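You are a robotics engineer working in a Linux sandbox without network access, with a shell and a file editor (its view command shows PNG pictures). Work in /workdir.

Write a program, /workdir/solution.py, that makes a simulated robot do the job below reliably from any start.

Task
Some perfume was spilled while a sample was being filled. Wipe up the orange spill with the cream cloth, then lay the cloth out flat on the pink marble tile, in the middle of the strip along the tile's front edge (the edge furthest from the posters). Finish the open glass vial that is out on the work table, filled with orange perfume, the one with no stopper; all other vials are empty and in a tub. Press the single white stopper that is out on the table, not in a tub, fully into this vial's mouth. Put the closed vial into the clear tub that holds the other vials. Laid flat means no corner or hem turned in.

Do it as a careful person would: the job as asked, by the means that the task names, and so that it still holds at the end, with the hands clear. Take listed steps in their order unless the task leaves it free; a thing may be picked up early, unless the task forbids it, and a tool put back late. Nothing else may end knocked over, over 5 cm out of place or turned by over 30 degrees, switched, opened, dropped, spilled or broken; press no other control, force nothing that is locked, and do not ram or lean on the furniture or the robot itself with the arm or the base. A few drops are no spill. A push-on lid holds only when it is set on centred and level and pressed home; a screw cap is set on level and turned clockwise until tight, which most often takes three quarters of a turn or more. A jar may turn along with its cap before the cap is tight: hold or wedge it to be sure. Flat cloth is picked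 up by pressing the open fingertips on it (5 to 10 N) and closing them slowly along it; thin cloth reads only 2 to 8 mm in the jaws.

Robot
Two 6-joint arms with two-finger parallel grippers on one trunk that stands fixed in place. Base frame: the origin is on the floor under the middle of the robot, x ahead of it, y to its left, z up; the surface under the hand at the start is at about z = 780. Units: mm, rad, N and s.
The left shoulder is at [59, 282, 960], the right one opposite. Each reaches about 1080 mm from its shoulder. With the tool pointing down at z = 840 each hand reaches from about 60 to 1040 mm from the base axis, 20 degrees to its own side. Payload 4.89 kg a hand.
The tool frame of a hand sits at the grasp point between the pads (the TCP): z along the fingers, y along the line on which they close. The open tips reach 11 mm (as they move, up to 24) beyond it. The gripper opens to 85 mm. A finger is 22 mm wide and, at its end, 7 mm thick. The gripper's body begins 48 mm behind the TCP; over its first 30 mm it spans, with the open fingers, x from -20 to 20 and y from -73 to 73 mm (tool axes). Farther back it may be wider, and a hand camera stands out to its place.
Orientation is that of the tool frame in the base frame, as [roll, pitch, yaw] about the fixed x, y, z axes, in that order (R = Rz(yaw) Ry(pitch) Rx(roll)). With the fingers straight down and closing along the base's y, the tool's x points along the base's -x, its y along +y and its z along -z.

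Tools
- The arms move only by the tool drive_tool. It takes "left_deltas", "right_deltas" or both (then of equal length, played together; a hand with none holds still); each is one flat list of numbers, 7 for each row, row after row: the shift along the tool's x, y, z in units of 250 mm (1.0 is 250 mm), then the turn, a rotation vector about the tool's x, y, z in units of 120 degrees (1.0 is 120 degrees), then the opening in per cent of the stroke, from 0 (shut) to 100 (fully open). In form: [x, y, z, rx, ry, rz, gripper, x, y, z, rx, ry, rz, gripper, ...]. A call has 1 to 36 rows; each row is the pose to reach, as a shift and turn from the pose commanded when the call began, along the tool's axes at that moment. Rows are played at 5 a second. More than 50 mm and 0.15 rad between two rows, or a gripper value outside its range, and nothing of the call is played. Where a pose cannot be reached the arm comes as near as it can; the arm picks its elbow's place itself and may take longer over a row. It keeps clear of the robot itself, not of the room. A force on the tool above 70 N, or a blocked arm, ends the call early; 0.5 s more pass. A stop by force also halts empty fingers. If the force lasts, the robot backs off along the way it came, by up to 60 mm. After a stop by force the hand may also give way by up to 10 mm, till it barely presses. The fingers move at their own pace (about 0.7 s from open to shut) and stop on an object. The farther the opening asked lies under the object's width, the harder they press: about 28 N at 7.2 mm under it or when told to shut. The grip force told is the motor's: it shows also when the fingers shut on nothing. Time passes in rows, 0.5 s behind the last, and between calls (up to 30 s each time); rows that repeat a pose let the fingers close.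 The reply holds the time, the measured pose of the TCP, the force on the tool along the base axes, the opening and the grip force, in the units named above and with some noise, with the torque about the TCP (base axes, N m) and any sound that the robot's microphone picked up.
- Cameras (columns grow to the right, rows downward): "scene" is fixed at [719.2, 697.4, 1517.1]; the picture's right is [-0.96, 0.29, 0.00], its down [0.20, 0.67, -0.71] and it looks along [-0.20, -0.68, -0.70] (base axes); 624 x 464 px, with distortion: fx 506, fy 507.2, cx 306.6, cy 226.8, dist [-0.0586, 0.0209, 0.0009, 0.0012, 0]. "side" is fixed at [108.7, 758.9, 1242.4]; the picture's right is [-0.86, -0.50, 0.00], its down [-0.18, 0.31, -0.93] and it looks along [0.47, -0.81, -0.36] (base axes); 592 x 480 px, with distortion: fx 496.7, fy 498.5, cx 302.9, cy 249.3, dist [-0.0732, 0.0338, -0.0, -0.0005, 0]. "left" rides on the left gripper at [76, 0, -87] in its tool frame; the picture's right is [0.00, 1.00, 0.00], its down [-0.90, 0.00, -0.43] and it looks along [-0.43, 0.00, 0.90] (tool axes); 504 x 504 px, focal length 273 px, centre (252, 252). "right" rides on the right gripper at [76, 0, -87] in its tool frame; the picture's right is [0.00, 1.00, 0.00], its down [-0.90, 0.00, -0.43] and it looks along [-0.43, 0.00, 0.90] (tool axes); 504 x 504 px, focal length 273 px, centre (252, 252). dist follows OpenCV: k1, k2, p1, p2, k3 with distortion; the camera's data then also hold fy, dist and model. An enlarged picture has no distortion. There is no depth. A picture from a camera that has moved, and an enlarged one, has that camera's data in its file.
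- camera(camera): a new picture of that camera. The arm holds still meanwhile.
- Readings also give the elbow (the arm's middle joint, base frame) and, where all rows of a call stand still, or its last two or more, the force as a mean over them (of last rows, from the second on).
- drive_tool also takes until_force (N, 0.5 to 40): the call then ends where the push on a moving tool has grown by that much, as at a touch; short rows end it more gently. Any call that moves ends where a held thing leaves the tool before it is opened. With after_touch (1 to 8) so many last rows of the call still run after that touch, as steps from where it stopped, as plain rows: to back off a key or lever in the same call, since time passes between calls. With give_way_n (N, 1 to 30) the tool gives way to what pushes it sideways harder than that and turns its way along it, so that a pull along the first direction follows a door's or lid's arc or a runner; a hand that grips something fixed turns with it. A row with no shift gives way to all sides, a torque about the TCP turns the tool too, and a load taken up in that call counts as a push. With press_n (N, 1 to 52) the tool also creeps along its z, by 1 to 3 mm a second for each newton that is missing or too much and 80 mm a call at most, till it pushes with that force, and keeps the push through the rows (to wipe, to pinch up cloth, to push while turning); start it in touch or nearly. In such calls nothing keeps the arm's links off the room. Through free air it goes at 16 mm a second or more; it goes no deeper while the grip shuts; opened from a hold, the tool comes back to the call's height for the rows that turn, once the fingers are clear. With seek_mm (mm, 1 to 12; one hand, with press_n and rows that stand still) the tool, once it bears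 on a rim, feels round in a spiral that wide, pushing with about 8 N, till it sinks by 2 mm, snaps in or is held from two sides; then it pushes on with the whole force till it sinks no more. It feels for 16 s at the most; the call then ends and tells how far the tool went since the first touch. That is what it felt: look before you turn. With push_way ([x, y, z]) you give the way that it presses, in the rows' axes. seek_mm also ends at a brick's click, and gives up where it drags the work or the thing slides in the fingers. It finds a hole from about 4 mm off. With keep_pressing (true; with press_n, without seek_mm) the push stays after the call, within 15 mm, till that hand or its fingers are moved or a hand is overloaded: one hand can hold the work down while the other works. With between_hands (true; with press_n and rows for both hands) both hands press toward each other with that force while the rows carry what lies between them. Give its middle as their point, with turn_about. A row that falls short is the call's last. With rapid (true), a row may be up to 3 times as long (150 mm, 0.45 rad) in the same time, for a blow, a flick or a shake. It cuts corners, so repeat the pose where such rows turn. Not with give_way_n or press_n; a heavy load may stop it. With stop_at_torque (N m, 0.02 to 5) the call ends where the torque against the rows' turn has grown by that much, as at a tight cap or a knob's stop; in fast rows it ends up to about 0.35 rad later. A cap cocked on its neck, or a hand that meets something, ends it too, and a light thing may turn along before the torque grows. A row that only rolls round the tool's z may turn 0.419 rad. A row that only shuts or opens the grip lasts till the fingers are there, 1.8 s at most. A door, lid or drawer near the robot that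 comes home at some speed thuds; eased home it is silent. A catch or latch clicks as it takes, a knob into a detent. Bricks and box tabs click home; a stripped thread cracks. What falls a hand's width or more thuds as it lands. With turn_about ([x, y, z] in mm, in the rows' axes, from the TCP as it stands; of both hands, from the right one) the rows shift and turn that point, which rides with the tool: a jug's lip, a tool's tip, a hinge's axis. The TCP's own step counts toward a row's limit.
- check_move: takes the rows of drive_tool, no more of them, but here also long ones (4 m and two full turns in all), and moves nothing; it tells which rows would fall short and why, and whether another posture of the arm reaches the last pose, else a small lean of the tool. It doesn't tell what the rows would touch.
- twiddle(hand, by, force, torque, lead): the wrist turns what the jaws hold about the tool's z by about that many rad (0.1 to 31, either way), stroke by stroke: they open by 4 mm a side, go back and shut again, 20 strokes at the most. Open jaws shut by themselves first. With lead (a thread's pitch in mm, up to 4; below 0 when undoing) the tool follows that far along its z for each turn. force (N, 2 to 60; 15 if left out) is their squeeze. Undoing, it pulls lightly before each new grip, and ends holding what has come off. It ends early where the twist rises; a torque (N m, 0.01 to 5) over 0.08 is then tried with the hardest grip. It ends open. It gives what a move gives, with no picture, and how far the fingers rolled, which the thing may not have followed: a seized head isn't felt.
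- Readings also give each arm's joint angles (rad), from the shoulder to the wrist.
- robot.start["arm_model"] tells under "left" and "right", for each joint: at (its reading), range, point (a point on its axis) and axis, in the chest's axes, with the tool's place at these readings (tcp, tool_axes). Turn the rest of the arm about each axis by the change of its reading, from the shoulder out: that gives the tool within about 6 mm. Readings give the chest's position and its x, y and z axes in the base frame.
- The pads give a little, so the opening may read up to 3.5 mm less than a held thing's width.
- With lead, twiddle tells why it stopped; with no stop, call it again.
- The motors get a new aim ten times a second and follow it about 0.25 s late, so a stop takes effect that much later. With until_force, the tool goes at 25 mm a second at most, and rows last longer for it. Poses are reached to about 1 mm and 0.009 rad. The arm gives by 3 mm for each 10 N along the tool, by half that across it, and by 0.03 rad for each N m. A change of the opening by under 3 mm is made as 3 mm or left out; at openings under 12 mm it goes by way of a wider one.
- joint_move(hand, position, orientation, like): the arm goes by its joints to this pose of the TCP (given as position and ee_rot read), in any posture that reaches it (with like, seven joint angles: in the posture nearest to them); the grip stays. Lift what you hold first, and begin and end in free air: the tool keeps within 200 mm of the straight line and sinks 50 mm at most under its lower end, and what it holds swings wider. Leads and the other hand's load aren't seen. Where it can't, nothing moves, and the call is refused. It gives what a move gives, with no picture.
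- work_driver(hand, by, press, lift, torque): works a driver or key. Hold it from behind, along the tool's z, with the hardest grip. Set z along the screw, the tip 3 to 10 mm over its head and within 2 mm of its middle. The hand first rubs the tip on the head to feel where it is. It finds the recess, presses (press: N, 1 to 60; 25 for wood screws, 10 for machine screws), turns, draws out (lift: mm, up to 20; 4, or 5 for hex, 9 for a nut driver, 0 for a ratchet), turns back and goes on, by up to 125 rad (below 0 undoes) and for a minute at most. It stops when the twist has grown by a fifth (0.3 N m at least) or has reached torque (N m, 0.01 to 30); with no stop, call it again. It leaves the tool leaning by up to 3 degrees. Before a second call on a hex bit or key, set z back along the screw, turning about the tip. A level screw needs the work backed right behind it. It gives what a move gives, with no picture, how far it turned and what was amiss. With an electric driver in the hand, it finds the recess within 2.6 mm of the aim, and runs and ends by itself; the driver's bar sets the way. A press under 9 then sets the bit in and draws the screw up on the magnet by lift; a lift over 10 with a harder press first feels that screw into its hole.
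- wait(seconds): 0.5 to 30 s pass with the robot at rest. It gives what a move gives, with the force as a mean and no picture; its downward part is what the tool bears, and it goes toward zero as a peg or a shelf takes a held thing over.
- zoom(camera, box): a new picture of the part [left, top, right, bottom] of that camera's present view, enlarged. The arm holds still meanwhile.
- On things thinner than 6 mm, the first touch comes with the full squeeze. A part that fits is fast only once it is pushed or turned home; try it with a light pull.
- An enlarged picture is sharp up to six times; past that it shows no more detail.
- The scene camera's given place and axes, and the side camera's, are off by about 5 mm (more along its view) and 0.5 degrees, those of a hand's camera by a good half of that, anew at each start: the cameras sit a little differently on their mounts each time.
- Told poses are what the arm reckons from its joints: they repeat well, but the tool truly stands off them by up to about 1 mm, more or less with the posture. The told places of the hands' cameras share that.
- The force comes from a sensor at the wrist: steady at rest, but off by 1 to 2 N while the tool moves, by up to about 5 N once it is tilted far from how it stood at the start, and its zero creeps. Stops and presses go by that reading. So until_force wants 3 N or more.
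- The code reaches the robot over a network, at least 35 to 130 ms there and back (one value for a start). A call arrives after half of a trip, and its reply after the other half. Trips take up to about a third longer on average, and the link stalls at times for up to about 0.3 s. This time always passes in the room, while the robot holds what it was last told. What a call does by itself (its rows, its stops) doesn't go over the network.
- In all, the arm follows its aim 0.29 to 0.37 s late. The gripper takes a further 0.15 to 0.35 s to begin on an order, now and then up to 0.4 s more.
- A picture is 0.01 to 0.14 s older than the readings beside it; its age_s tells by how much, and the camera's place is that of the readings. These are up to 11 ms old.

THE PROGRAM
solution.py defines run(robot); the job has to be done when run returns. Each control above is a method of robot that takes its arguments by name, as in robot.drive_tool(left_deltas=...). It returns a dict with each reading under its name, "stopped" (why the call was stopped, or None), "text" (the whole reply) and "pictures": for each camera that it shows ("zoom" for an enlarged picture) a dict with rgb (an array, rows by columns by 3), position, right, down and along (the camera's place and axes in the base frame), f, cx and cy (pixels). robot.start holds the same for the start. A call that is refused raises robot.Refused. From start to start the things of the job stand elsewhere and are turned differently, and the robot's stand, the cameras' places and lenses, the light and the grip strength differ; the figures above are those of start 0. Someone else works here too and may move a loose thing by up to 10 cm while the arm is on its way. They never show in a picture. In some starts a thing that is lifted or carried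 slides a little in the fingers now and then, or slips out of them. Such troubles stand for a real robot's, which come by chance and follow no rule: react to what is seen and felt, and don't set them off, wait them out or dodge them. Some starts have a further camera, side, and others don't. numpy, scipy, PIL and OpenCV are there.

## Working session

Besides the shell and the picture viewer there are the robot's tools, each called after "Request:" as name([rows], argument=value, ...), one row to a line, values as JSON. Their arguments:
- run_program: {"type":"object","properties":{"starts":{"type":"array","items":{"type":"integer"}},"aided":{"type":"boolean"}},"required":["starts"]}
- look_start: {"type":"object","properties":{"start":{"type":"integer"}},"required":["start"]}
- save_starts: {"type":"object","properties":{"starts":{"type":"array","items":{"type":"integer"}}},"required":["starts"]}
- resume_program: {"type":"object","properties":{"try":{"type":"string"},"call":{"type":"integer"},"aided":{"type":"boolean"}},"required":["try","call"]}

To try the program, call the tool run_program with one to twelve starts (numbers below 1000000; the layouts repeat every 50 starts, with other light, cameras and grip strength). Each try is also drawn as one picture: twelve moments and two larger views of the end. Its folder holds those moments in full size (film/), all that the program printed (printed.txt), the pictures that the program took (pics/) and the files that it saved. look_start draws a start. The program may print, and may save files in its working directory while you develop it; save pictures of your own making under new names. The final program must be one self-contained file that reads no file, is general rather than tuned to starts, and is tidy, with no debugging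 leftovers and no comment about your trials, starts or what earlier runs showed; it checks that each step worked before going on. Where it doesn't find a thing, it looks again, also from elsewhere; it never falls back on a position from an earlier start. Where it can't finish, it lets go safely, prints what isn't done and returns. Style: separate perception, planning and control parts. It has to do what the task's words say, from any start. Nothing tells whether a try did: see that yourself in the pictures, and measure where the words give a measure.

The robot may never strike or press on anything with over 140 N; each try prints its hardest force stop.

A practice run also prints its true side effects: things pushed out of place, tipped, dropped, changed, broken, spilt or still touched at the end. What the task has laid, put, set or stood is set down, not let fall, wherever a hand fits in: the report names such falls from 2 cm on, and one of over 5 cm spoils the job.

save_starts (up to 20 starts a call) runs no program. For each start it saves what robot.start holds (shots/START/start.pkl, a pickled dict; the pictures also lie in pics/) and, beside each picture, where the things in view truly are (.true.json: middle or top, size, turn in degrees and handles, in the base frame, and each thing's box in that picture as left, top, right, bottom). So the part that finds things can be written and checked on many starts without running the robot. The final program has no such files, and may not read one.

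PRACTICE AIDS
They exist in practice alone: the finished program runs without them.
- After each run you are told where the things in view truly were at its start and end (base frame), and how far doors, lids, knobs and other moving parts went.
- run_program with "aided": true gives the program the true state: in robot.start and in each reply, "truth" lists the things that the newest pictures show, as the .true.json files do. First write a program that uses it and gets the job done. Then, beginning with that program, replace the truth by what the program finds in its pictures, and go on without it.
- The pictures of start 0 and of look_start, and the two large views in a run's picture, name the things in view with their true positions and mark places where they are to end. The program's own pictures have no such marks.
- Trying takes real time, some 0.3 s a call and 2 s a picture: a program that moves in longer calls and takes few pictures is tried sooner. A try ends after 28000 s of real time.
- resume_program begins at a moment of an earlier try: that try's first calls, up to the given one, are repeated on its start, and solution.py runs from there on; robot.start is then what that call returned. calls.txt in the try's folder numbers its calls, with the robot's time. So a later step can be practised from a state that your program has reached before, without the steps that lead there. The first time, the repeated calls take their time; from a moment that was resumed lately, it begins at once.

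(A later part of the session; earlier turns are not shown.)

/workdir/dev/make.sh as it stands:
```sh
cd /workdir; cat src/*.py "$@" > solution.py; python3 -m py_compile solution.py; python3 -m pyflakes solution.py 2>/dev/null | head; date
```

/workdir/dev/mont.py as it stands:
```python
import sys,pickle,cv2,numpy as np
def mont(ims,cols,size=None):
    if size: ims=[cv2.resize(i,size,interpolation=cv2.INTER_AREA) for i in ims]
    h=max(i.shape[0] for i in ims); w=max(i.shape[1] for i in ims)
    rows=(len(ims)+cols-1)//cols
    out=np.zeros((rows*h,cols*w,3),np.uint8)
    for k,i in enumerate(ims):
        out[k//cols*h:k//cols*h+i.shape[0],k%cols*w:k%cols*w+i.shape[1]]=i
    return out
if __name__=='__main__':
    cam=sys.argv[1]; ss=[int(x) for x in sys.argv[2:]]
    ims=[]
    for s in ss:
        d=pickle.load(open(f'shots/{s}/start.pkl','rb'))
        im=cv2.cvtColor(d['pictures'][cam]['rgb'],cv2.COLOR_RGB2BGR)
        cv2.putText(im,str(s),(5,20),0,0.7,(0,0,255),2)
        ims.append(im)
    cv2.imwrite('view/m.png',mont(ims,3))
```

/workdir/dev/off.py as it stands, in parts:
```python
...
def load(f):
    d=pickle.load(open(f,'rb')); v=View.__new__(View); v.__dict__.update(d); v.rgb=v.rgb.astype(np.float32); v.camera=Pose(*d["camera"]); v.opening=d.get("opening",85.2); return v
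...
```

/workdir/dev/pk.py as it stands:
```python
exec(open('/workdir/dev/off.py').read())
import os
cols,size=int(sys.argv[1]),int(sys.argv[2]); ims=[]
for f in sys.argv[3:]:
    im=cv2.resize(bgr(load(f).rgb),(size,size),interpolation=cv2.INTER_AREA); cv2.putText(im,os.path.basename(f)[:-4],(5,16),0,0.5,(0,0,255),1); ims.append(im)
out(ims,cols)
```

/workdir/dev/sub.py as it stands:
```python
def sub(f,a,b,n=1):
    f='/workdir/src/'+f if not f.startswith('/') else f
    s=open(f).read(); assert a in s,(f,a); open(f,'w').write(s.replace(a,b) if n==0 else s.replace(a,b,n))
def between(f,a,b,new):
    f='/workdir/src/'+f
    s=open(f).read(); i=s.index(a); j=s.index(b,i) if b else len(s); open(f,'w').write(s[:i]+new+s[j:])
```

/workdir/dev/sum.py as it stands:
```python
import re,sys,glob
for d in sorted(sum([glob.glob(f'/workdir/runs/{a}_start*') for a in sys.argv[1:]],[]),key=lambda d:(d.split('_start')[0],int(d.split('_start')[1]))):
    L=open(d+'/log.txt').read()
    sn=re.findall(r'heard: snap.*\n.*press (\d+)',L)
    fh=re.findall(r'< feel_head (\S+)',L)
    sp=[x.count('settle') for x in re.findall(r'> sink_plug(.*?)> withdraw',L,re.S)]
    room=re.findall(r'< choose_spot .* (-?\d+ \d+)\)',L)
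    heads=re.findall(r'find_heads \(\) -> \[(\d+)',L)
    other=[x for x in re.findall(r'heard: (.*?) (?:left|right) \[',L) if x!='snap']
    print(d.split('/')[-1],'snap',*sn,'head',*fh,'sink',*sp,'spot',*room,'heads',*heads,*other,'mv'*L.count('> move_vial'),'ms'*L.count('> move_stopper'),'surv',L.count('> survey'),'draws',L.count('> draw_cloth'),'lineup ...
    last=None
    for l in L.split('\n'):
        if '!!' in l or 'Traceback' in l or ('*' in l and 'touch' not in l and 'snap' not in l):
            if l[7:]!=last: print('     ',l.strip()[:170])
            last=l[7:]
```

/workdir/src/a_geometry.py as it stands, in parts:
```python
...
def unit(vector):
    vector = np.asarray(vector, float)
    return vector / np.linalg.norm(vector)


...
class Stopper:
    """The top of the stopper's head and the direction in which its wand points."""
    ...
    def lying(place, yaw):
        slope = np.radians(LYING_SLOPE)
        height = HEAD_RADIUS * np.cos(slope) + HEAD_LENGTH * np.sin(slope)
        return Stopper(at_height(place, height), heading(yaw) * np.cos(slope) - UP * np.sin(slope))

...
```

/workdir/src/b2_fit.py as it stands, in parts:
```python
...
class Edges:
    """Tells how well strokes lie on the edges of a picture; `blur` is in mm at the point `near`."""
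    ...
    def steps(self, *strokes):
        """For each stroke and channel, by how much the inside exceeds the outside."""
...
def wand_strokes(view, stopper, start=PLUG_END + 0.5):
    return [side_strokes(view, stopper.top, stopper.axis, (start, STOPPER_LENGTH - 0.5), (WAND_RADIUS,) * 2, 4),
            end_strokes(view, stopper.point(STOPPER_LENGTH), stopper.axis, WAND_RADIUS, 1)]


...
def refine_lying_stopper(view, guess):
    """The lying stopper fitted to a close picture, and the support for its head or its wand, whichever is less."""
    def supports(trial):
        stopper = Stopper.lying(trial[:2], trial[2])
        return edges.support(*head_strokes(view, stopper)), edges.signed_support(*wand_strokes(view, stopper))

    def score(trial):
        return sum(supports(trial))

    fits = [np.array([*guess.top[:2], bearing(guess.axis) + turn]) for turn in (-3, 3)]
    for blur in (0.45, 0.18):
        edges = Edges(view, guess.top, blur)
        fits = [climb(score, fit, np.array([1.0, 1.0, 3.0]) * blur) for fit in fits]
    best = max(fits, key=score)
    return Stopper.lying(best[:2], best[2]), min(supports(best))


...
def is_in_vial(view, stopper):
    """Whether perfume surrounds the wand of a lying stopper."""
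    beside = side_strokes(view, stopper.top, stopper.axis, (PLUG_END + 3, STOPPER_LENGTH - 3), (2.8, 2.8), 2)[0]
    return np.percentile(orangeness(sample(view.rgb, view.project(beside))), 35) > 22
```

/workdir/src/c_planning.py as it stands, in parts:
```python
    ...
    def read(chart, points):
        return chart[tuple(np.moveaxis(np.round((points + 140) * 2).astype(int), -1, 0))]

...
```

Request:
run_program(starts=[20162,31213,42264,53315,64367,75418,86469,97520,108574,219625,330676,441727])

```text
start 20162: the program ran to its end; ended at 293 s after 179 calls; force stops 0; side effects: none; picture: runs/026_start20162/film.png
truly, at the start (base frame, mm): cleaning cloth middle [754.0, 65.0, 784.0], its own corners [[701.0, 141.0, 785.0], [673.0, 24.0, 783.0], [806.0, -10.0, 784.0], [833.0, 104.0, 786.0]], 98% lying open; pink tile front edge top [630.0, 50.0, 780.0], turned -90.0 degrees; glass vial middle [575.0, 183.0, 798.0], turned -138.0 degrees; vial tub top [861.0, 264.0, 782.0], turned 116.0 degrees; vial stopper middle [510.0, -49.0, 783.0], turned 54.0 degrees; vial stopper middle [744.0, -171.0, 794.0], turned -130.0 degrees; vial stopper middle [744.0, -166.0, 789.0], turned -145.0 degrees; vial stopper middle [745.0, -164.0, 785.0], turned -127.0 degrees; vial stopper middle [745.0, -175.0, 788.0], turned -4.0 degrees; vial stopper middle [765.0, -189.0, 798.0], turned -152.0 degrees; vial stopper middle [750.0, -162.0, 788.0], turned -173.0 degrees; vial stopper middle [756.0, -206.0, 788.0], turned -111.0 degrees; vial stopper middle [755.0, -181.0, 787.0], turned -123.0 degrees; vial stopper middle [755.0, -154.0, 794.0], turned -103.0 degrees; vial stopper middle [763.0, -162.0, 788.0], turned -118.0 degrees; vial stopper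 middle [768.0, -212.0, 789.0], turned -92.0 degrees
truly, at the end (base frame, mm): cleaning cloth middle [628.0, 50.0, 782.0], its own corners [[557.0, 113.0, 784.0], [560.0, -10.0, 783.0], [697.0, -10.0, 784.0], [694.0, 110.0, 787.0]], 100% lying open; pink tile front edge top [630.0, 50.0, 780.0], turned -90.0 degrees; glass vial middle [898.0, 305.0, 800.0], turned -39.0 degrees; vial tub top [861.0, 264.0, 782.0], turned 116.0 degrees

start 31213: the program ran to its end; ended at 319 s after 195 calls; force stops 0; side effects: none; picture: runs/026_start31213/film.png
truly, at the start (base frame, mm): cleaning cloth middle [804.0, 15.0, 784.0], its own corners [[751.0, 91.0, 785.0], [723.0, -26.0, 783.0], [856.0, -60.0, 784.0], [883.0, 54.0, 786.0]], 98% lying open; pink tile front edge top [680.0, 0.0, 780.0], turned -90.0 degrees; glass vial middle [599.0, -36.0, 798.0], turned -2.0 degrees; vial tub top [766.0, 232.0, 782.0], turned 82.0 degrees; vial stopper middle [560.0, -99.0, 783.0], turned 54.0 degrees; vial stopper middle [703.0, 230.0, 804.0], turned 126.0 degrees; vial stopper middle [709.0, 271.0, 804.0], turned 89.0 degrees; vial stopper middle [719.0, 203.0, 804.0], turned -123.0 degrees; vial stopper middle [725.0, 247.0, 804.0], turned 163.0 degrees; glass vial middle [703.0, 230.0, 800.0], turned 126.0 degrees; vial stopper middle [733.0, 229.0, 804.0], turned -86.0 degrees; vial stopper middle [737.0, 261.0, 804.0], turned -160.0 degrees; vial stopper middle [794.0, -221.0, 794.0], turned -130.0 degrees; vial stopper middle [795.0, -214.0, 785.0], turned -127.0 degrees; vial stopper middle [740.0, 200.0, 804.0], turned -12.0 degrees; vial stopper middle [794.0, -216.0, 789.0], turned -145.0 degrees
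truly, at the end (base frame, mm): cleaning cloth middle [677.0, 0.0, 782.0], its own corners [[605.0, 62.0, 785.0], [609.0, -60.0, 783.0], [746.0, -60.0, 784.0], [743.0, 60.0, 787.0]], 100% lying open; pink tile front edge top [680.0, 0.0, 780.0], turned -90.0 degrees; glass vial middle [821.0, 246.0, 800.0], turned 66.0 degrees; vial tub top [766.0, 232.0, 782.0], turned 82.0 degrees

start 42264: the program ran to its end; ended at 330 s after 196 calls; force stops 0; side effects: none; picture: runs/026_start42264/film.png
truly, at the start (base frame, mm): cleaning cloth middle [854.0, -35.0, 784.0], its own corners [[801.0, 41.0, 785.0], [773.0, -76.0, 783.0], [906.0, -110.0, 784.0], [933.0, 4.0, 786.0]], 98% lying open; pink tile front edge top [730.0, -50.0, 780.0], turned -90.0 degrees; glass vial middle [755.0, 2.0, 798.0], turned 147.0 degrees; vial tub top [807.0, 139.0, 782.0], turned -88.0 degrees; vial stopper middle [610.0, -149.0, 783.0], turned 54.0 degrees; vial stopper middle [744.0, 150.0, 804.0], turned -172.0 degrees; vial stopper middle [758.0, 174.0, 804.0], turned 114.0 degrees; vial stopper middle [746.0, 102.0, 804.0], turned 151.0 degrees; glass vial middle [744.0, 150.0, 800.0], turned -172.0 degrees; vial stopper middle [765.0, 130.0, 804.0], turned 77.0 degrees; glass vial middle [758.0, 174.0, 800.0], turned 114.0 degrees; glass vial middle [746.0, 102.0, 800.0], turned 151.0 degrees; vial stopper middle [785.0, 173.0, 804.0], turned 40.0 degrees; glass vial middle [765.0, 130.0, 800.0], turned 77.0 degrees; vial stopper middle [794.0, 144.0, 804.0], turned 3.0 degrees; glass vial middle [785.0, 173.0, 800.0], turned 40.0 degrees
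truly, at the end (base frame, mm): cleaning cloth middle [727.0, -50.0, 782.0], its own corners [[656.0, 12.0, 784.0], [659.0, -111.0, 783.0], [796.0, -111.0, 784.0], [793.0, 9.0, 787.0]], 100% lying open; pink tile front edge top [730.0, -50.0, 780.0], turned -90.0 degrees; glass vial middle [756.0, 115.0, 800.0], turned -139.0 degrees; vial tub top [807.0, 139.0, 782.0], turned -88.0 degrees

start 53315: the program ran to its end; ended at 322 s after 196 calls; force stops 0; side effects: none; picture: runs/026_start53315/film.png
truly, at the start (base frame, mm): cleaning cloth middle [804.0, 15.0, 784.0], its own corners [[751.0, 91.0, 785.0], [723.0, -26.0, 783.0], [856.0, -60.0, 784.0], [883.0, 54.0, 786.0]], 98% lying open; pink tile front edge top [680.0, 0.0, 780.0], turned -90.0 degrees; glass vial middle [574.0, 20.0, 798.0], turned -126.0 degrees; vial tub top [758.0, 198.0, 782.0], turned 61.0 degrees; vial stopper middle [699.0, 219.0, 804.0], turned 105.0 degrees; vial stopper middle [719.0, 255.0, 804.0], turned 68.0 degrees; vial stopper middle [725.0, 227.0, 804.0], turned 142.0 degrees; vial stopper middle [703.0, 188.0, 804.0], turned -144.0 degrees; vial stopper middle [726.0, 208.0, 804.0], turned -107.0 degrees; vial stopper middle [742.0, 236.0, 804.0], turned 179.0 degrees; vial stopper middle [745.0, 217.0, 804.0], turned -70.0 degrees; vial stopper middle [722.0, 178.0, 804.0], turned -33.0 degrees; glass vial middle [699.0, 219.0, 800.0], turned 105.0 degrees; vial stopper middle [746.0, 197.0, 804.0], turned 4.0 degrees; glass vial middle [719.0, 255.0, 800.0], turned 68.0 degrees; vial stopper middle [764.0, 212.0, 804.0], turned 41.0 degrees
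truly, at the end (base frame, mm): cleaning cloth middle [677.0, 0.0, 782.0], its own corners [[606.0, 63.0, 785.0], [609.0, -60.0, 782.0], [746.0, -61.0, 784.0], [744.0, 59.0, 787.0]], 100% lying open; pink tile front edge top [680.0, 0.0, 780.0], turned -90.0 degrees; glass vial middle [813.0, 191.0, 800.0], turned -83.0 degrees; vial tub top [758.0, 198.0, 782.0], turned 61.0 degrees

start 64367: the program ran to its end; ended at 302 s after 192 calls; force stops 0; side effects: none; picture: runs/026_start64367/film.png
truly, at the start (base frame, mm): cleaning cloth middle [854.0, 15.0, 784.0], its own corners [[801.0, 91.0, 785.0], [773.0, -26.0, 783.0], [906.0, -60.0, 784.0], [933.0, 54.0, 786.0]], 98% lying open; pink tile front edge top [730.0, 0.0, 780.0], turned -90.0 degrees; glass vial middle [388.0, 130.0, 798.0], turned -145.0 degrees; vial tub top [834.0, 227.0, 782.0], turned 172.0 degrees; vial stopper middle [610.0, -99.0, 783.0], turned 54.0 degrees; vial stopper middle [795.0, 170.0, 804.0], turned 179.0 degrees; vial stopper middle [797.0, 241.0, 804.0], turned -171.0 degrees; vial stopper middle [805.0, 198.0, 804.0], turned -70.0 degrees; glass vial middle [795.0, 170.0, 800.0], turned 179.0 degrees; glass vial middle [797.0, 241.0, 800.0], turned -171.0 degrees; vial stopper middle [818.0, 227.0, 804.0], turned 152.0 degrees; vial stopper middle [808.0, 293.0, 804.0], turned 52.0 degrees; vial stopper middle [819.0, 185.0, 804.0], turned -107.0 degrees; vial stopper middle [821.0, 208.0, 804.0], turned 41.0 degrees; glass vial middle [805.0, 198.0, 800.0], turned -70.0 degrees; glass vial middle [808.0, 293.0, 800.0], turned 52.0 degrees
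truly, at the end (base frame, mm): cleaning cloth middle [728.0, 0.0, 782.0], its own corners [[657.0, 63.0, 784.0], [660.0, -60.0, 783.0], [797.0, -60.0, 784.0], [794.0, 61.0, 787.0]], 100% lying open; pink tile front edge top [730.0, 0.0, 780.0], turned -90.0 degrees; glass vial middle [820.0, 281.0, 800.0], turned -165.0 degrees; vial tub top [834.0, 227.0, 782.0], turned 172.0 degrees

start 75418: the program ran to its end; ended at 292 s after 183 calls; force stops 0; side effects: none; picture: runs/026_start75418/film.png
truly, at the start (base frame, mm): cleaning cloth middle [804.0, 15.0, 784.0], its own corners [[751.0, 91.0, 785.0], [723.0, -26.0, 783.0], [856.0, -60.0, 784.0], [883.0, 54.0, 786.0]], 98% lying open; pink tile front edge top [680.0, 0.0, 780.0], turned -90.0 degrees; glass vial middle [417.0, 115.0, 798.0], turned 77.0 degrees; vial tub top [768.0, 225.0, 782.0], turned -93.0 degrees; vial stopper middle [560.0, -99.0, 783.0], turned 54.0 degrees; vial stopper middle [706.0, 242.0, 804.0], turned -177.0 degrees; vial stopper middle [722.0, 264.0, 804.0], turned 109.0 degrees; vial stopper middle [704.0, 194.0, 804.0], turned 146.0 degrees; vial stopper middle [726.0, 220.0, 804.0], turned 72.0 degrees; glass vial middle [706.0, 242.0, 800.0], turned -177.0 degrees; vial stopper middle [749.0, 261.0, 804.0], turned 35.0 degrees; glass vial middle [722.0, 264.0, 800.0], turned 109.0 degrees; glass vial middle [704.0, 194.0, 800.0], turned 146.0 degrees; vial stopper middle [755.0, 231.0, 804.0], turned -2.0 degrees; glass vial middle [726.0, 220.0, 800.0], turned 72.0 degrees; vial stopper middle [768.0, 261.0, 804.0], turned -39.0 degrees
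truly, at the end (base frame, mm): cleaning cloth middle [678.0, 1.0, 782.0], its own corners [[607.0, 63.0, 784.0], [610.0, -60.0, 783.0], [748.0, -60.0, 784.0], [744.0, 61.0, 787.0]], 100% lying open; pink tile front edge top [680.0, 0.0, 780.0], turned -90.0 degrees; glass vial middle [714.0, 206.0, 800.0], turned 153.0 degrees; vial tub top [768.0, 225.0, 782.0], turned -93.0 degrees

start 86469: the program ran to its end; ended at 312 s after 196 calls; force stops 0; side effects: none; picture: runs/026_start86469/film.png
truly, at the start (base frame, mm): cleaning cloth middle [804.0, 15.0, 784.0], its own corners [[751.0, 91.0, 785.0], [723.0, -26.0, 783.0], [856.0, -60.0, 784.0], [883.0, 54.0, 786.0]], 98% lying open; pink tile front edge top [680.0, 0.0, 780.0], turned -90.0 degrees; glass vial middle [673.0, 33.0, 798.0], turned -18.0 degrees; vial tub top [814.0, 179.0, 782.0], turned 71.0 degrees; vial stopper middle [560.0, -99.0, 783.0], turned 54.0 degrees; vial stopper middle [794.0, -221.0, 794.0], turned -130.0 degrees; vial stopper middle [794.0, -216.0, 789.0], turned -145.0 degrees; vial stopper middle [795.0, -214.0, 785.0], turned -127.0 degrees; vial stopper middle [795.0, -225.0, 788.0], turned -4.0 degrees; vial stopper middle [806.0, -256.0, 788.0], turned -111.0 degrees; vial stopper middle [815.0, -239.0, 798.0], turned -152.0 degrees; vial stopper middle [805.0, -231.0, 787.0], turned -123.0 degrees; vial stopper middle [818.0, -262.0, 789.0], turned -92.0 degrees; vial stopper middle [803.0, -250.0, 785.0], turned -36.0 degrees; vial stopper middle [815.0, -273.0, 785.0], turned -85.0 degrees; vial stopper middle [800.0, -212.0, 788.0], turned -173.0 degrees
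truly, at the end (base frame, mm): cleaning cloth middle [678.0, 0.0, 782.0], its own corners [[607.0, 63.0, 785.0], [609.0, -60.0, 783.0], [746.0, -62.0, 784.0], [744.0, 59.0, 787.0]], 100% lying open; pink tile front edge top [680.0, 0.0, 780.0], turned -90.0 degrees; glass vial middle [870.0, 182.0, 800.0], turned 32.0 degrees; vial tub top [814.0, 179.0, 782.0], turned 71.0 degrees

start 97520: the program ran to its end; ended at 269 s after 177 calls; force stops 0; side effects: none; picture: runs/026_start97520/film.png
truly, at the start (base frame, mm): cleaning cloth middle [854.0, 15.0, 784.0], its own corners [[801.0, 91.0, 785.0], [773.0, -26.0, 783.0], [906.0, -60.0, 784.0], [933.0, 54.0, 786.0]], 98% lying open; pink tile front edge top [730.0, 0.0, 780.0], turned -90.0 degrees; glass vial middle [729.0, -93.0, 798.0], turned -37.0 degrees; vial tub top [960.0, 227.0, 782.0], turned 61.0 degrees; vial stopper middle [610.0, -99.0, 783.0], turned 54.0 degrees; vial stopper middle [844.0, -221.0, 794.0], turned -130.0 degrees; vial stopper middle [844.0, -216.0, 789.0], turned -145.0 degrees; vial stopper middle [845.0, -214.0, 785.0], turned -127.0 degrees; vial stopper middle [845.0, -225.0, 788.0], turned -4.0 degrees; vial stopper middle [856.0, -256.0, 788.0], turned -111.0 degrees; vial stopper middle [850.0, -212.0, 788.0], turned -173.0 degrees; vial stopper middle [865.0, -239.0, 798.0], turned -152.0 degrees; vial stopper middle [855.0, -231.0, 787.0], turned -123.0 degrees; vial stopper middle [853.0, -250.0, 785.0], turned -36.0 degrees; vial stopper middle [868.0, -262.0, 789.0], turned -92.0 degrees; vial stopper middle [863.0, -212.0, 788.0], turned -118.0 degrees
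truly, at the end (base frame, mm): cleaning cloth middle [727.0, 1.0, 782.0], its own corners [[655.0, 62.0, 785.0], [659.0, -60.0, 783.0], [797.0, -59.0, 784.0], [793.0, 61.0, 787.0]], 100% lying open; pink tile front edge top [730.0, 0.0, 780.0], turned -90.0 degrees; glass vial middle [985.0, 214.0, 800.0], turned -13.0 degrees; vial tub top [960.0, 227.0, 782.0], turned 61.0 degrees

start 108574: the program ran to its end; ended at 336 s after 198 calls; force stops 0; side effects: none; picture: runs/026_start108574/film.png
truly, at the start (base frame, mm): cleaning cloth middle [804.0, 15.0, 784.0], its own corners [[751.0, 91.0, 785.0], [723.0, -26.0, 783.0], [856.0, -60.0, 784.0], [883.0, 54.0, 786.0]], 98% lying open; pink tile front edge top [680.0, 0.0, 780.0], turned -90.0 degrees; glass vial middle [689.0, -13.0, 798.0], turned -136.0 degrees; vial tub top [759.0, 207.0, 782.0], turned 157.0 degrees; vial stopper middle [560.0, -99.0, 783.0], turned 54.0 degrees; vial stopper middle [794.0, -221.0, 794.0], turned -130.0 degrees; vial stopper middle [794.0, -216.0, 789.0], turned -145.0 degrees; vial stopper middle [795.0, -214.0, 785.0], turned -127.0 degrees; vial stopper middle [795.0, -225.0, 788.0], turned -4.0 degrees; vial stopper middle [806.0, -256.0, 788.0], turned -111.0 degrees; vial stopper middle [815.0, -239.0, 798.0], turned -152.0 degrees; vial stopper middle [805.0, -231.0, 787.0], turned -123.0 degrees; vial stopper middle [818.0, -262.0, 789.0], turned -92.0 degrees; vial stopper middle [803.0, -250.0, 785.0], turned -36.0 degrees; vial stopper middle [800.0, -212.0, 788.0], turned -173.0 degrees; vial stopper middle [815.0, -273.0, 785.0], turned -85.0 degrees
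truly, at the end (base frame, mm): cleaning cloth middle [678.0, 0.0, 782.0], its own corners [[607.0, 63.0, 785.0], [609.0, -59.0, 783.0], [746.0, -61.0, 784.0], [744.0, 59.0, 787.0]], 100% lying open; pink tile front edge top [680.0, 0.0, 780.0], turned -90.0 degrees; glass vial middle [761.0, 264.0, 800.0], turned -165.0 degrees; vial tub top [759.0, 207.0, 782.0], turned 157.0 degrees

start 219625: the program ran to its end; ended at 300 s after 185 calls; force stops 0; side effects: none; picture: runs/026_start219625/film.png
truly, at the start (base frame, mm): cleaning cloth middle [754.0, -35.0, 784.0], its own corners [[701.0, 41.0, 785.0], [673.0, -76.0, 783.0], [806.0, -110.0, 784.0], [833.0, 4.0, 786.0]], 98% lying open; pink tile front edge top [630.0, -50.0, 780.0], turned -90.0 degrees; glass vial middle [541.0, -25.0, 798.0], turned -3.0 degrees; vial tub top [695.0, 149.0, 782.0], turned 41.0 degrees; vial stopper middle [640.0, 158.0, 804.0], turned -164.0 degrees; vial stopper middle [654.0, 142.0, 804.0], turned -53.0 degrees; vial stopper middle [646.0, 189.0, 804.0], turned 85.0 degrees; vial stopper middle [669.0, 124.0, 804.0], turned 95.0 degrees; vial stopper middle [668.0, 169.0, 804.0], turned -127.0 degrees; vial stopper middle [673.0, 187.0, 804.0], turned 122.0 degrees; glass vial middle [640.0, 158.0, 800.0], turned -164.0 degrees; vial stopper middle [684.0, 152.0, 804.0], turned -16.0 degrees; vial stopper middle [682.0, 110.0, 804.0], turned 169.0 degrees; glass vial middle [654.0, 142.0, 800.0], turned -53.0 degrees; vial stopper middle [689.0, 171.0, 804.0], turned -90.0 degrees; glass vial middle [646.0, 189.0, 800.0], turned 85.0 degrees
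truly, at the end (base frame, mm): cleaning cloth middle [628.0, -49.0, 782.0], its own corners [[557.0, 13.0, 784.0], [560.0, -109.0, 783.0], [697.0, -110.0, 784.0], [694.0, 11.0, 787.0]], 100% lying open; pink tile front edge top [630.0, -50.0, 780.0], turned -90.0 degrees; glass vial middle [746.0, 123.0, 800.0], turned 27.0 degrees; vial tub top [695.0, 149.0, 782.0], turned 41.0 degrees

start 330676: the program ran to its end; ended at 292 s after 184 calls; force stops 0; side effects: none; picture: runs/026_start330676/film.png
truly, at the start (base frame, mm): cleaning cloth middle [854.0, 15.0, 784.0], its own corners [[801.0, 91.0, 785.0], [773.0, -26.0, 783.0], [906.0, -60.0, 784.0], [933.0, 54.0, 786.0]], 98% lying open; pink tile front edge top [730.0, 0.0, 780.0], turned -90.0 degrees; glass vial middle [517.0, 123.0, 798.0], turned -157.0 degrees; vial tub top [869.0, 222.0, 782.0], turned -165.0 degrees; vial stopper middle [820.0, 273.0, 804.0], turned 74.0 degrees; glass vial middle [820.0, 273.0, 800.0], turned 74.0 degrees; vial stopper middle [830.0, 221.0, 804.0], turned -148.0 degrees; vial stopper middle [852.0, 261.0, 804.0], turned 0.0 degrees; vial stopper middle [866.0, 286.0, 804.0], turned 111.0 degrees; vial stopper middle [854.0, 216.0, 804.0], turned 175.0 degrees; glass vial middle [830.0, 221.0, 800.0], turned -148.0 degrees; glass vial middle [852.0, 261.0, 800.0], turned 0.0 degrees; vial stopper middle [871.0, 236.0, 804.0], turned -74.0 degrees; glass vial middle [866.0, 286.0, 800.0], turned 111.0 degrees; vial stopper middle [892.0, 277.0, 804.0], turned 37.0 degrees; vial stopper middle [853.0, 184.0, 804.0], turned -47.0 degrees
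truly, at the end (base frame, mm): cleaning cloth middle [728.0, 1.0, 782.0], its own corners [[656.0, 63.0, 784.0], [660.0, -60.0, 782.0], [797.0, -59.0, 785.0], [793.0, 61.0, 787.0]], 100% lying open; pink tile front edge top [730.0, 0.0, 780.0], turned -90.0 degrees; glass vial middle [836.0, 267.0, 800.0], turned -167.0 degrees; vial tub top [869.0, 222.0, 782.0], turned -165.0 degrees

start 441727: the program ran to its end; ended at 313 s after 201 calls; force stops 0; side effects: none; picture: runs/026_start441727/film.png
truly, at the start (base frame, mm): cleaning cloth middle [804.0, -35.0, 784.0], its own corners [[751.0, 41.0, 785.0], [723.0, -76.0, 783.0], [856.0, -110.0, 784.0], [883.0, 4.0, 786.0]], 98% lying open; pink tile front edge top [680.0, -50.0, 780.0], turned -90.0 degrees; glass vial middle [581.0, -57.0, 798.0], turned 106.0 degrees; vial tub top [775.0, 176.0, 782.0], turned 139.0 degrees; vial stopper middle [711.0, 149.0, 804.0], turned 146.0 degrees; glass vial middle [711.0, 149.0, 800.0], turned 146.0 degrees; vial stopper middle [735.0, 168.0, 804.0], turned -103.0 degrees; vial stopper middle [740.0, 149.0, 804.0], turned -140.0 degrees; vial stopper middle [742.0, 122.0, 804.0], turned -177.0 degrees; vial stopper middle [794.0, -266.0, 789.0], turned -145.0 degrees; vial stopper middle [794.0, -271.0, 794.0], turned -130.0 degrees; vial stopper middle [815.0, -289.0, 798.0], turned -152.0 degrees; vial stopper middle [754.0, 167.0, 804.0], turned 8.0 degrees; vial stopper middle [795.0, -275.0, 788.0], turned -4.0 degrees; vial stopper middle [806.0, -306.0, 788.0], turned -111.0 degrees; vial stopper middle [795.0, -264.0, 785.0], turned -127.0 degrees
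truly, at the end (base frame, mm): cleaning cloth middle [676.0, -50.0, 782.0], its own corners [[606.0, 13.0, 785.0], [607.0, -110.0, 783.0], [745.0, -112.0, 784.0], [743.0, 9.0, 787.0]], 100% lying open; pink tile front edge top [680.0, -50.0, 780.0], turned -90.0 degrees; glass vial middle [794.0, 230.0, 800.0], turned 72.0 degrees; vial tub top [775.0, 176.0, 782.0], turned 139.0 degrees
```

```bash
cd /workdir; python3 dev/sum.py 026; cat runs/026_*/printed.txt
python3 - <<'EOF'
import re,glob,numpy as np
for key,pat in (('cloth',r'trace_cloth \(V\d+\) -> \(P\(.*?\) ([\d.]+) '),('turned',r'trace_cloth \(V\d+\) -> \(P\(.*?\) [\d.]+ ([-\d.]+)'),('vial',r'refine_vial .*\] ([-\d.]+)\)'),('wand',r'trace_wand .*\) ([-\d.]+)\)'),('stopper',r'refine_lying_stopper .*\) ([-\d.]+)\)')):
    v=np.sort([float(x) for f in glob.glob('/workdir/runs/02[56]_*/log.txt') for x in re.findall(pat,open(f).read())])
    if key=='stopper': print(key,v[(v>0.17)&(v<0.52)])
    else: print(key,len(v),v[:12],v[-5:])
EOF
grep -h "touch.*left\|grasp" runs/026_start64367/log.txt | cut -c1-160
```

```text
026_start20162 snap 18 head 0.96 sink 1 spot 80 0 heads 18   surv 1 draws 2 lineups 1 ['28.69']
026_start31213 snap 18 head 0.46 sink 1 spot 45 0 heads 18 mv  surv 1 draws 2 lineups 1 ['31.55']
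026_start42264 snap 18 head 0.96 sink 1 spot 55 0 heads 18 mv  surv 1 draws 2 lineups 1 ['32.15']
026_start53315 snap 18 head 0.76 sink 1 spot 25 0 heads 18 mv  surv 1 draws 2 lineups 1 ['32.22']
026_start64367 snap 18 head 0.56 sink 1 spot -45 0 heads 18   surv 1 draws 2 lineups 1 ['31.40']
026_start75418 snap 18 head 0.16 sink 1 spot 50 0 heads 18   surv 1 draws 2 lineups 1 ['29.50']
026_start86469 snap 18 head 0.36 sink 1 spot 35 0 heads 18 mv  surv 1 draws 2 lineups 1 ['32.32']
026_start97520 snap 18 head 0.56 sink 1 spot -5 16 heads 18   surv 1 draws 2 lineups 1 ['30.58']
026_start108574 snap 18 head 0.76 sink 1 spot -60 0 heads 18 mv  surv 1 draws 2 lineups 1 ['32.15']
026_start219625 snap 18 head 1.06 sink 1 spot 5 0 heads 18 mv  surv 1 draws 2 lineups 1 ['30.93']
026_start330676 snap 18 head 0.56 sink 1 spot -20 0 heads 18   surv 1 draws 2 lineups 1 ['31.20']
026_start441727 snap 18 head 0.66 sink 1 spot -75 0 heads 18 mv  surv 1 draws 2 lineups 1 ['32.32']
cloth 168 [0.38 0.39 0.39 0.4  0.41 0.41 0.41 0.42 0.43 0.44 0.45 0.45] [0.75 0.75 0.75 0.75 0.76]
turned 168 [-0.52 -0.51 -0.47 -0.46 -0.46 -0.44 -0.43 -0.43 -0.41 -0.4  -0.38 -0.36] [1.62 1.96 1.98 1.99 2.09]
vial 382 [0.3  0.3  0.32 0.32 0.33 0.33 0.33 0.33 0.33 0.34 0.34 0.34] [0.52 0.52 0.53 0.53 0.53]
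wand 96 [0.35 0.36 0.36 0.37 0.38 0.41 0.41 0.41 0.42 0.43 0.44 0.45] [0.76 0.77 0.77 0.8  0.81]
stopper [0.18 0.18 0.19 0.2  0.2  0.23 0.24 0.24 0.26 0.26 0.28 0.28 0.29 0.29
 0.3  0.3  0.31 0.33]
 164.8     grasp stopper 10.80 16.40 T([ 633.4 -107.6  805.2])
 205.8     * stopped in row 15 (left hand): touch  left [388.9 129.9 845.3] [-0.2 -0.1  1.6] w 0.00
 259.8     grasp vial 11.60 12.60 T([388.6 129.1 832.4])
 283.4     * stopped in row 12 (left hand): touch  left [819.8 281.  833.4] [-0.2 -0.2  0.9] w 11.60
```

```bash
cd /workdir; python3 - <<'EOF'
import re,glob,numpy as np
c=[];s=[]
for f in glob.glob('/workdir/runs/02[56]_*/log.txt'):
    L=open(f).read().split('\n')
    for i,l in enumerate(L):
        m=re.search(r'trace_cloth \(V(\d+)\) -> \(P\(.*?\) ([\d.]+) ',l)
        if m and 'draw_cloth' not in L[i-1]: c.append((float(m[2]),f[14:-8],m[1]))
        m=re.search(r'refine_lying_stopper \(V(\d+)\).*\) ([-\d.]+)\)',l)
        if m and 0.22<float(m[2])<0.45: s.append((float(m[2]),f[14:-8],m[1],L[i+1][7:60]))
print(sorted(c)[:8]); [print(x) for x in sorted(s)]
open('/tmp/l.txt','w').write(' '.join(f'runs/{d}/v{int(n):03d}.pkl' for _,d,n,_ in sorted(s)[-8:]))
EOF
python3 dev/pk.py 4 380 $(cat /tmp/l.txt)
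```

```text
[(0.53, '025_start1087', '20'), (0.53, '025_start13038', '19'), (0.53, '026_start20162', '21'), (0.54, '025_start12023', '23'), (0.54, '026_start108574', '23'), (0.54, '026_start53315', '23'), (0.55, '025_start10021', '19'), (0.55, '025_start11022', '23')]
(0.23, '026_start330676', '14', '    refine_lying_stopper (V15) -> (S([980.75 -26.   7')
(0.24, '026_start219625', '42', '    refine_vial (V42) -> ([532.68  63.34] 0.42)')
(0.24, '026_start441727', '14', '    refine_lying_stopper (V15) -> (S([ 577.33 -154.96')
(0.26, '025_start12023', '21', '    refine_vial (V21) -> ([581.07 115.77] 0.41)')
(0.26, '026_start441727', '13', '    refine_vial (V13) -> ([581.53 -57.32] 0.39)')
(0.28, '025_start12023', '25', '    refine_vial (V25) -> ([581.07 115.28] 0.41)')
(0.28, '026_start219625', '37', '    refine_vial (V37) -> ([532.34  63.67] 0.42)')
(0.29, '025_start12023', '30', '    refine_vial (V30) -> ([581.2  115.62] 0.41)')
(0.29, '026_start219625', '25', '    refine_vial (V25) -> ([531.79  63.76] 0.43)')
(0.3, '025_start12023', '37', '    refine_vial (V37) -> ([581.57 115.28] 0.42)')
(0.3, '026_start441727', '20', '    refine_vial (V20) -> ([580.9 -57.2] 0.41)')
(0.31, '026_start219625', '21', '    refine_vial (V21) -> ([531.6   63.97] 0.43)')
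(0.33, '025_start12023', '42', '    refine_vial (V42) -> ([581.98 115.4 ] 0.42)')
```

View /workdir/view/m.jpg

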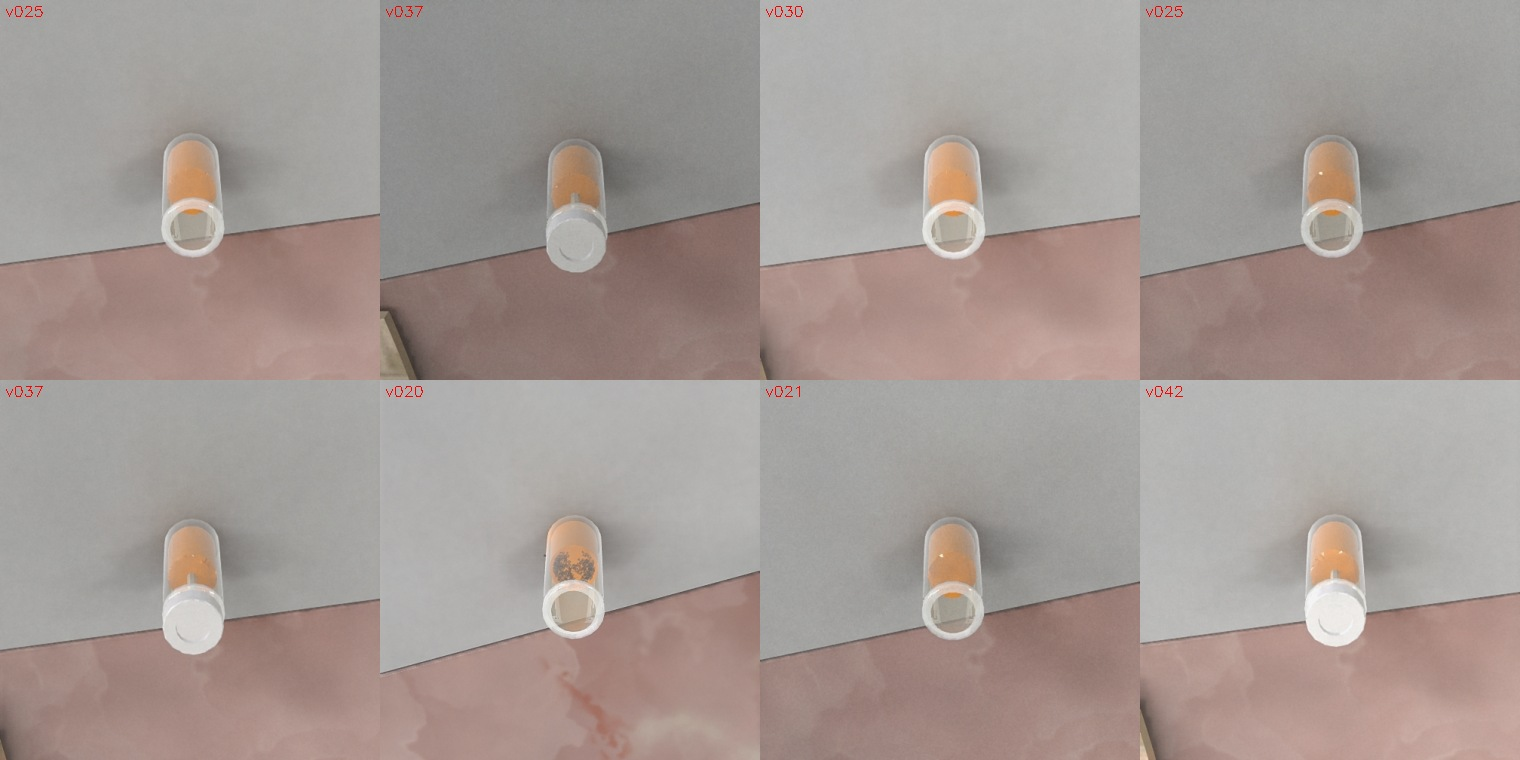

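```bash
cd /workdir; cat > dev/t_stop6.py <<'EOF'
exec(open('dev/off.py').read())
import re
from multiprocessing import Pool
rows=[]
for f in sorted(glob.glob('runs/02[1-6]_start*/log.txt')):
    L=open(f).read().split('\n'); d=f[:-7]
    for i,l in enumerate(L):
        m=re.search(r'refine_lying_stopper \(V(\d+)\) -> \(S\(\[(.*?)\],\[(.*?)\]\) ([\d.-]+)\)',l)
        if m and float(m[4])>0.2 and 'grip_stopper' not in L[i-1]:
            rows.append((d+'v%03d.pkl'%int(m[1]),np.array([float(x) for x in m[2].split()]),np.array([float(x) for x in m[3].split()]),float(m[4]),'refine_vial (V%s)'%m[1] in L[i+1]+L[i+2]))
def job(r):
    v=load(r[0]); s,p=refine_lying_stopper(v,Stopper(r[1],unit(r[2])))
    e=Edges(v,s.top,0.18); st=e.steps(*wand_strokes(v,s)[:1]).mean(axis=1); st=st/(abs(st)+25)
    return r[0],r[4],p,min(st[:4].mean(),st[4:].mean()),is_in_vial(v,s)
import random; random.seed(0)
rows=[r for r in rows if r[4] or r[3]<0.5 or random.random()<0.5]
with Pool(2) as P: res=P.map(job,rows,4)
print('standing vial',[(round(r[2],2),round(r[3],2)) for r in res if r[1] and r[2]>0.22])
print('accepted',np.sort([r[3] for r in res if not r[1] and r[2]>0.35])[:40])
EOF
time OMP_NUM_THREADS=1 python3 dev/t_stop6.py
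```

```text
standing vial [(0.46, np.float64(0.41)), (0.53, np.float64(0.57)), (0.52, np.float64(0.56)), (0.53, np.float64(0.56)), (0.52, np.float64(0.55)), (0.53, np.float64(0.57)), (0.26, np.float64(0.01)), (0.28, np.float64(0.01)), (0.3, np.float64(0.03)), (0.3, np.float64(0.01)), (0.33, np.float64(0.01)), (0.31, np.float64(0.03)), (0.29, np.float64(0.01)), (0.28, np.float64(-0.01)), (0.24, np.float64(0.01)), (0.26, np.float64(0.01)), (0.32, np.float64(0.0))]
accepted [0.29 0.31 0.31 0.34 0.38 0.42 0.43 0.44 0.44 0.45 0.46 0.46 0.46 0.46
 0.46 0.47 0.47 0.47 0.47 0.48 0.48 0.48 0.48 0.48 0.49 0.49 0.51 0.52
 0.52 0.52 0.52 0.52 0.52 0.52 0.53 0.53 0.53 0.53 0.53 0.53]
real	0m24.696s
user	0m45.523s
sys	0m2.904s
```

```bash
cd /workdir; cat > dev/ed1.py <<'EOF'
exec(open('dev/sub.py').read())
sub('b2_fit.py','''    return Stopper.lying(best[:2], best[2]), min(supports(best))
''','''    stopper = Stopper.lying(best[:2], best[2])
    # A wand is brighter than what lies on either side of it; a mere edge is not.
    sides = edges.steps(wand_strokes(view, stopper)[0]).reshape(2, -1).mean(axis=1)
    return stopper, min(supports(best)) if sides.min() > 4 else 0.0
''')
EOF
python3 dev/ed1.py; cat > dev/t_stop7.py <<'EOF'
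exec(open('dev/off.py').read())
import re
from multiprocessing import Pool
rows=[]
for f in sorted(glob.glob('runs/02[1-6]_start*/log.txt')):
    L=open(f).read().split('\n'); d=f[:-7]
    for i,l in enumerate(L):
        m=re.search(r'refine_lying_stopper \(V(\d+)\) -> \(S\(\[(.*?)\],\[(.*?)\]\) ([\d.-]+)\)',l)
        if m and float(m[4])>0.22:
            rows.append((d+'v%03d.pkl'%int(m[1]),np.array([float(x) for x in m[2].split()]),np.array([float(x) for x in m[3].split()]),float(m[4]),'grip_stopper' in L[i-1]))
def job(r):
    v=load(r[0]); s,p=refine_lying_stopper(v,Stopper(r[1],unit(r[2])))
    e=Edges(v,s.top,0.18)
    return r[0],r[3],r[4],p,e.steps(wand_strokes(v,s)[0]).reshape(2,-1).mean(axis=1).min()
with Pool(2) as P: res=P.map(job,rows,4)
print('grip',np.sort([r[3] for r in res if r[2]])[:10],np.sort([r[4] for r in res if r[2]])[:10])
print('was accepted',np.sort([r[3] for r in res if not r[2] and r[1]>0.42])[:10],np.sort([r[4] for r in res if not r[2] and r[1]>0.42])[:10])
print('between',[(r[0][5:],round(r[3],2)) for r in res if 0.27<r[3]<0.42])
EOF
time OMP_NUM_THREADS=1 python3 dev/t_stop7.py
```

```text
grip [0.39 0.4  0.42 0.43 0.44 0.44 0.45 0.49 0.5  0.51] [11.4  15.24 15.74 15.75 19.25 20.   20.21 20.53 21.9  22.79]
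was accepted [0.44 0.45 0.46 0.46 0.47 0.47 0.47 0.48 0.48 0.49] [10.32 11.03 11.23 12.95 16.7  18.51 18.71 19.32 20.68 20.95]
between [('023_start154/v065.pkl', 0.39), ('023_start154/v174.pkl', 0.4), ('024_start150/v014.pkl', 0.28), ('024_start166/v064.pkl', 0.31), ('024_start166/v065.pkl', 0.34), ('024_start166/v073.pkl', 0.31)]
real	0m42.202s
user	1m17.442s
sys	0m5.593s
```

```bash
cd /workdir; bash dev/make.sh; awk 'length>120' solution.py; grep -n "pickle\|INJECT\|note(\|truth" solution.py; tail -22 solution.py; md5sum solution.py
```

```text
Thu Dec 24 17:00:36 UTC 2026
            self.press_home(hand, pose)
        if not scene.sees_head_at(hand, place):
            raise JobError("the vial does not stand in the tub")


def run(robot):
    job = Job(robot)
    try:
        job.attempt(job.look_round, 2)
    except JobError as error:
        print(f"Nothing is done: {error}.")
        return
    steps = (("wipe up the spill", job.wipe), ("lay the cloth flat on the tile", job.lay_cloth),
             ("close the vial", job.close_vial), ("put the vial into the tub", job.stow_vial),
             ("leave the cloth flat on the tile", job.check_cloth), ("take the hands away", job.finish))
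    for name, step in steps:
        try:
            job.attempt(step, 5)
        except JobError as error:
            print(f"Not done: {name} ({error}).")
    if job.pressed and not job.stopper_fast:
        print("Not done: keep the vial closed (its stopper has come loose).")
75445daefe4abcf192a46fdb90d305d6  solution.py
```

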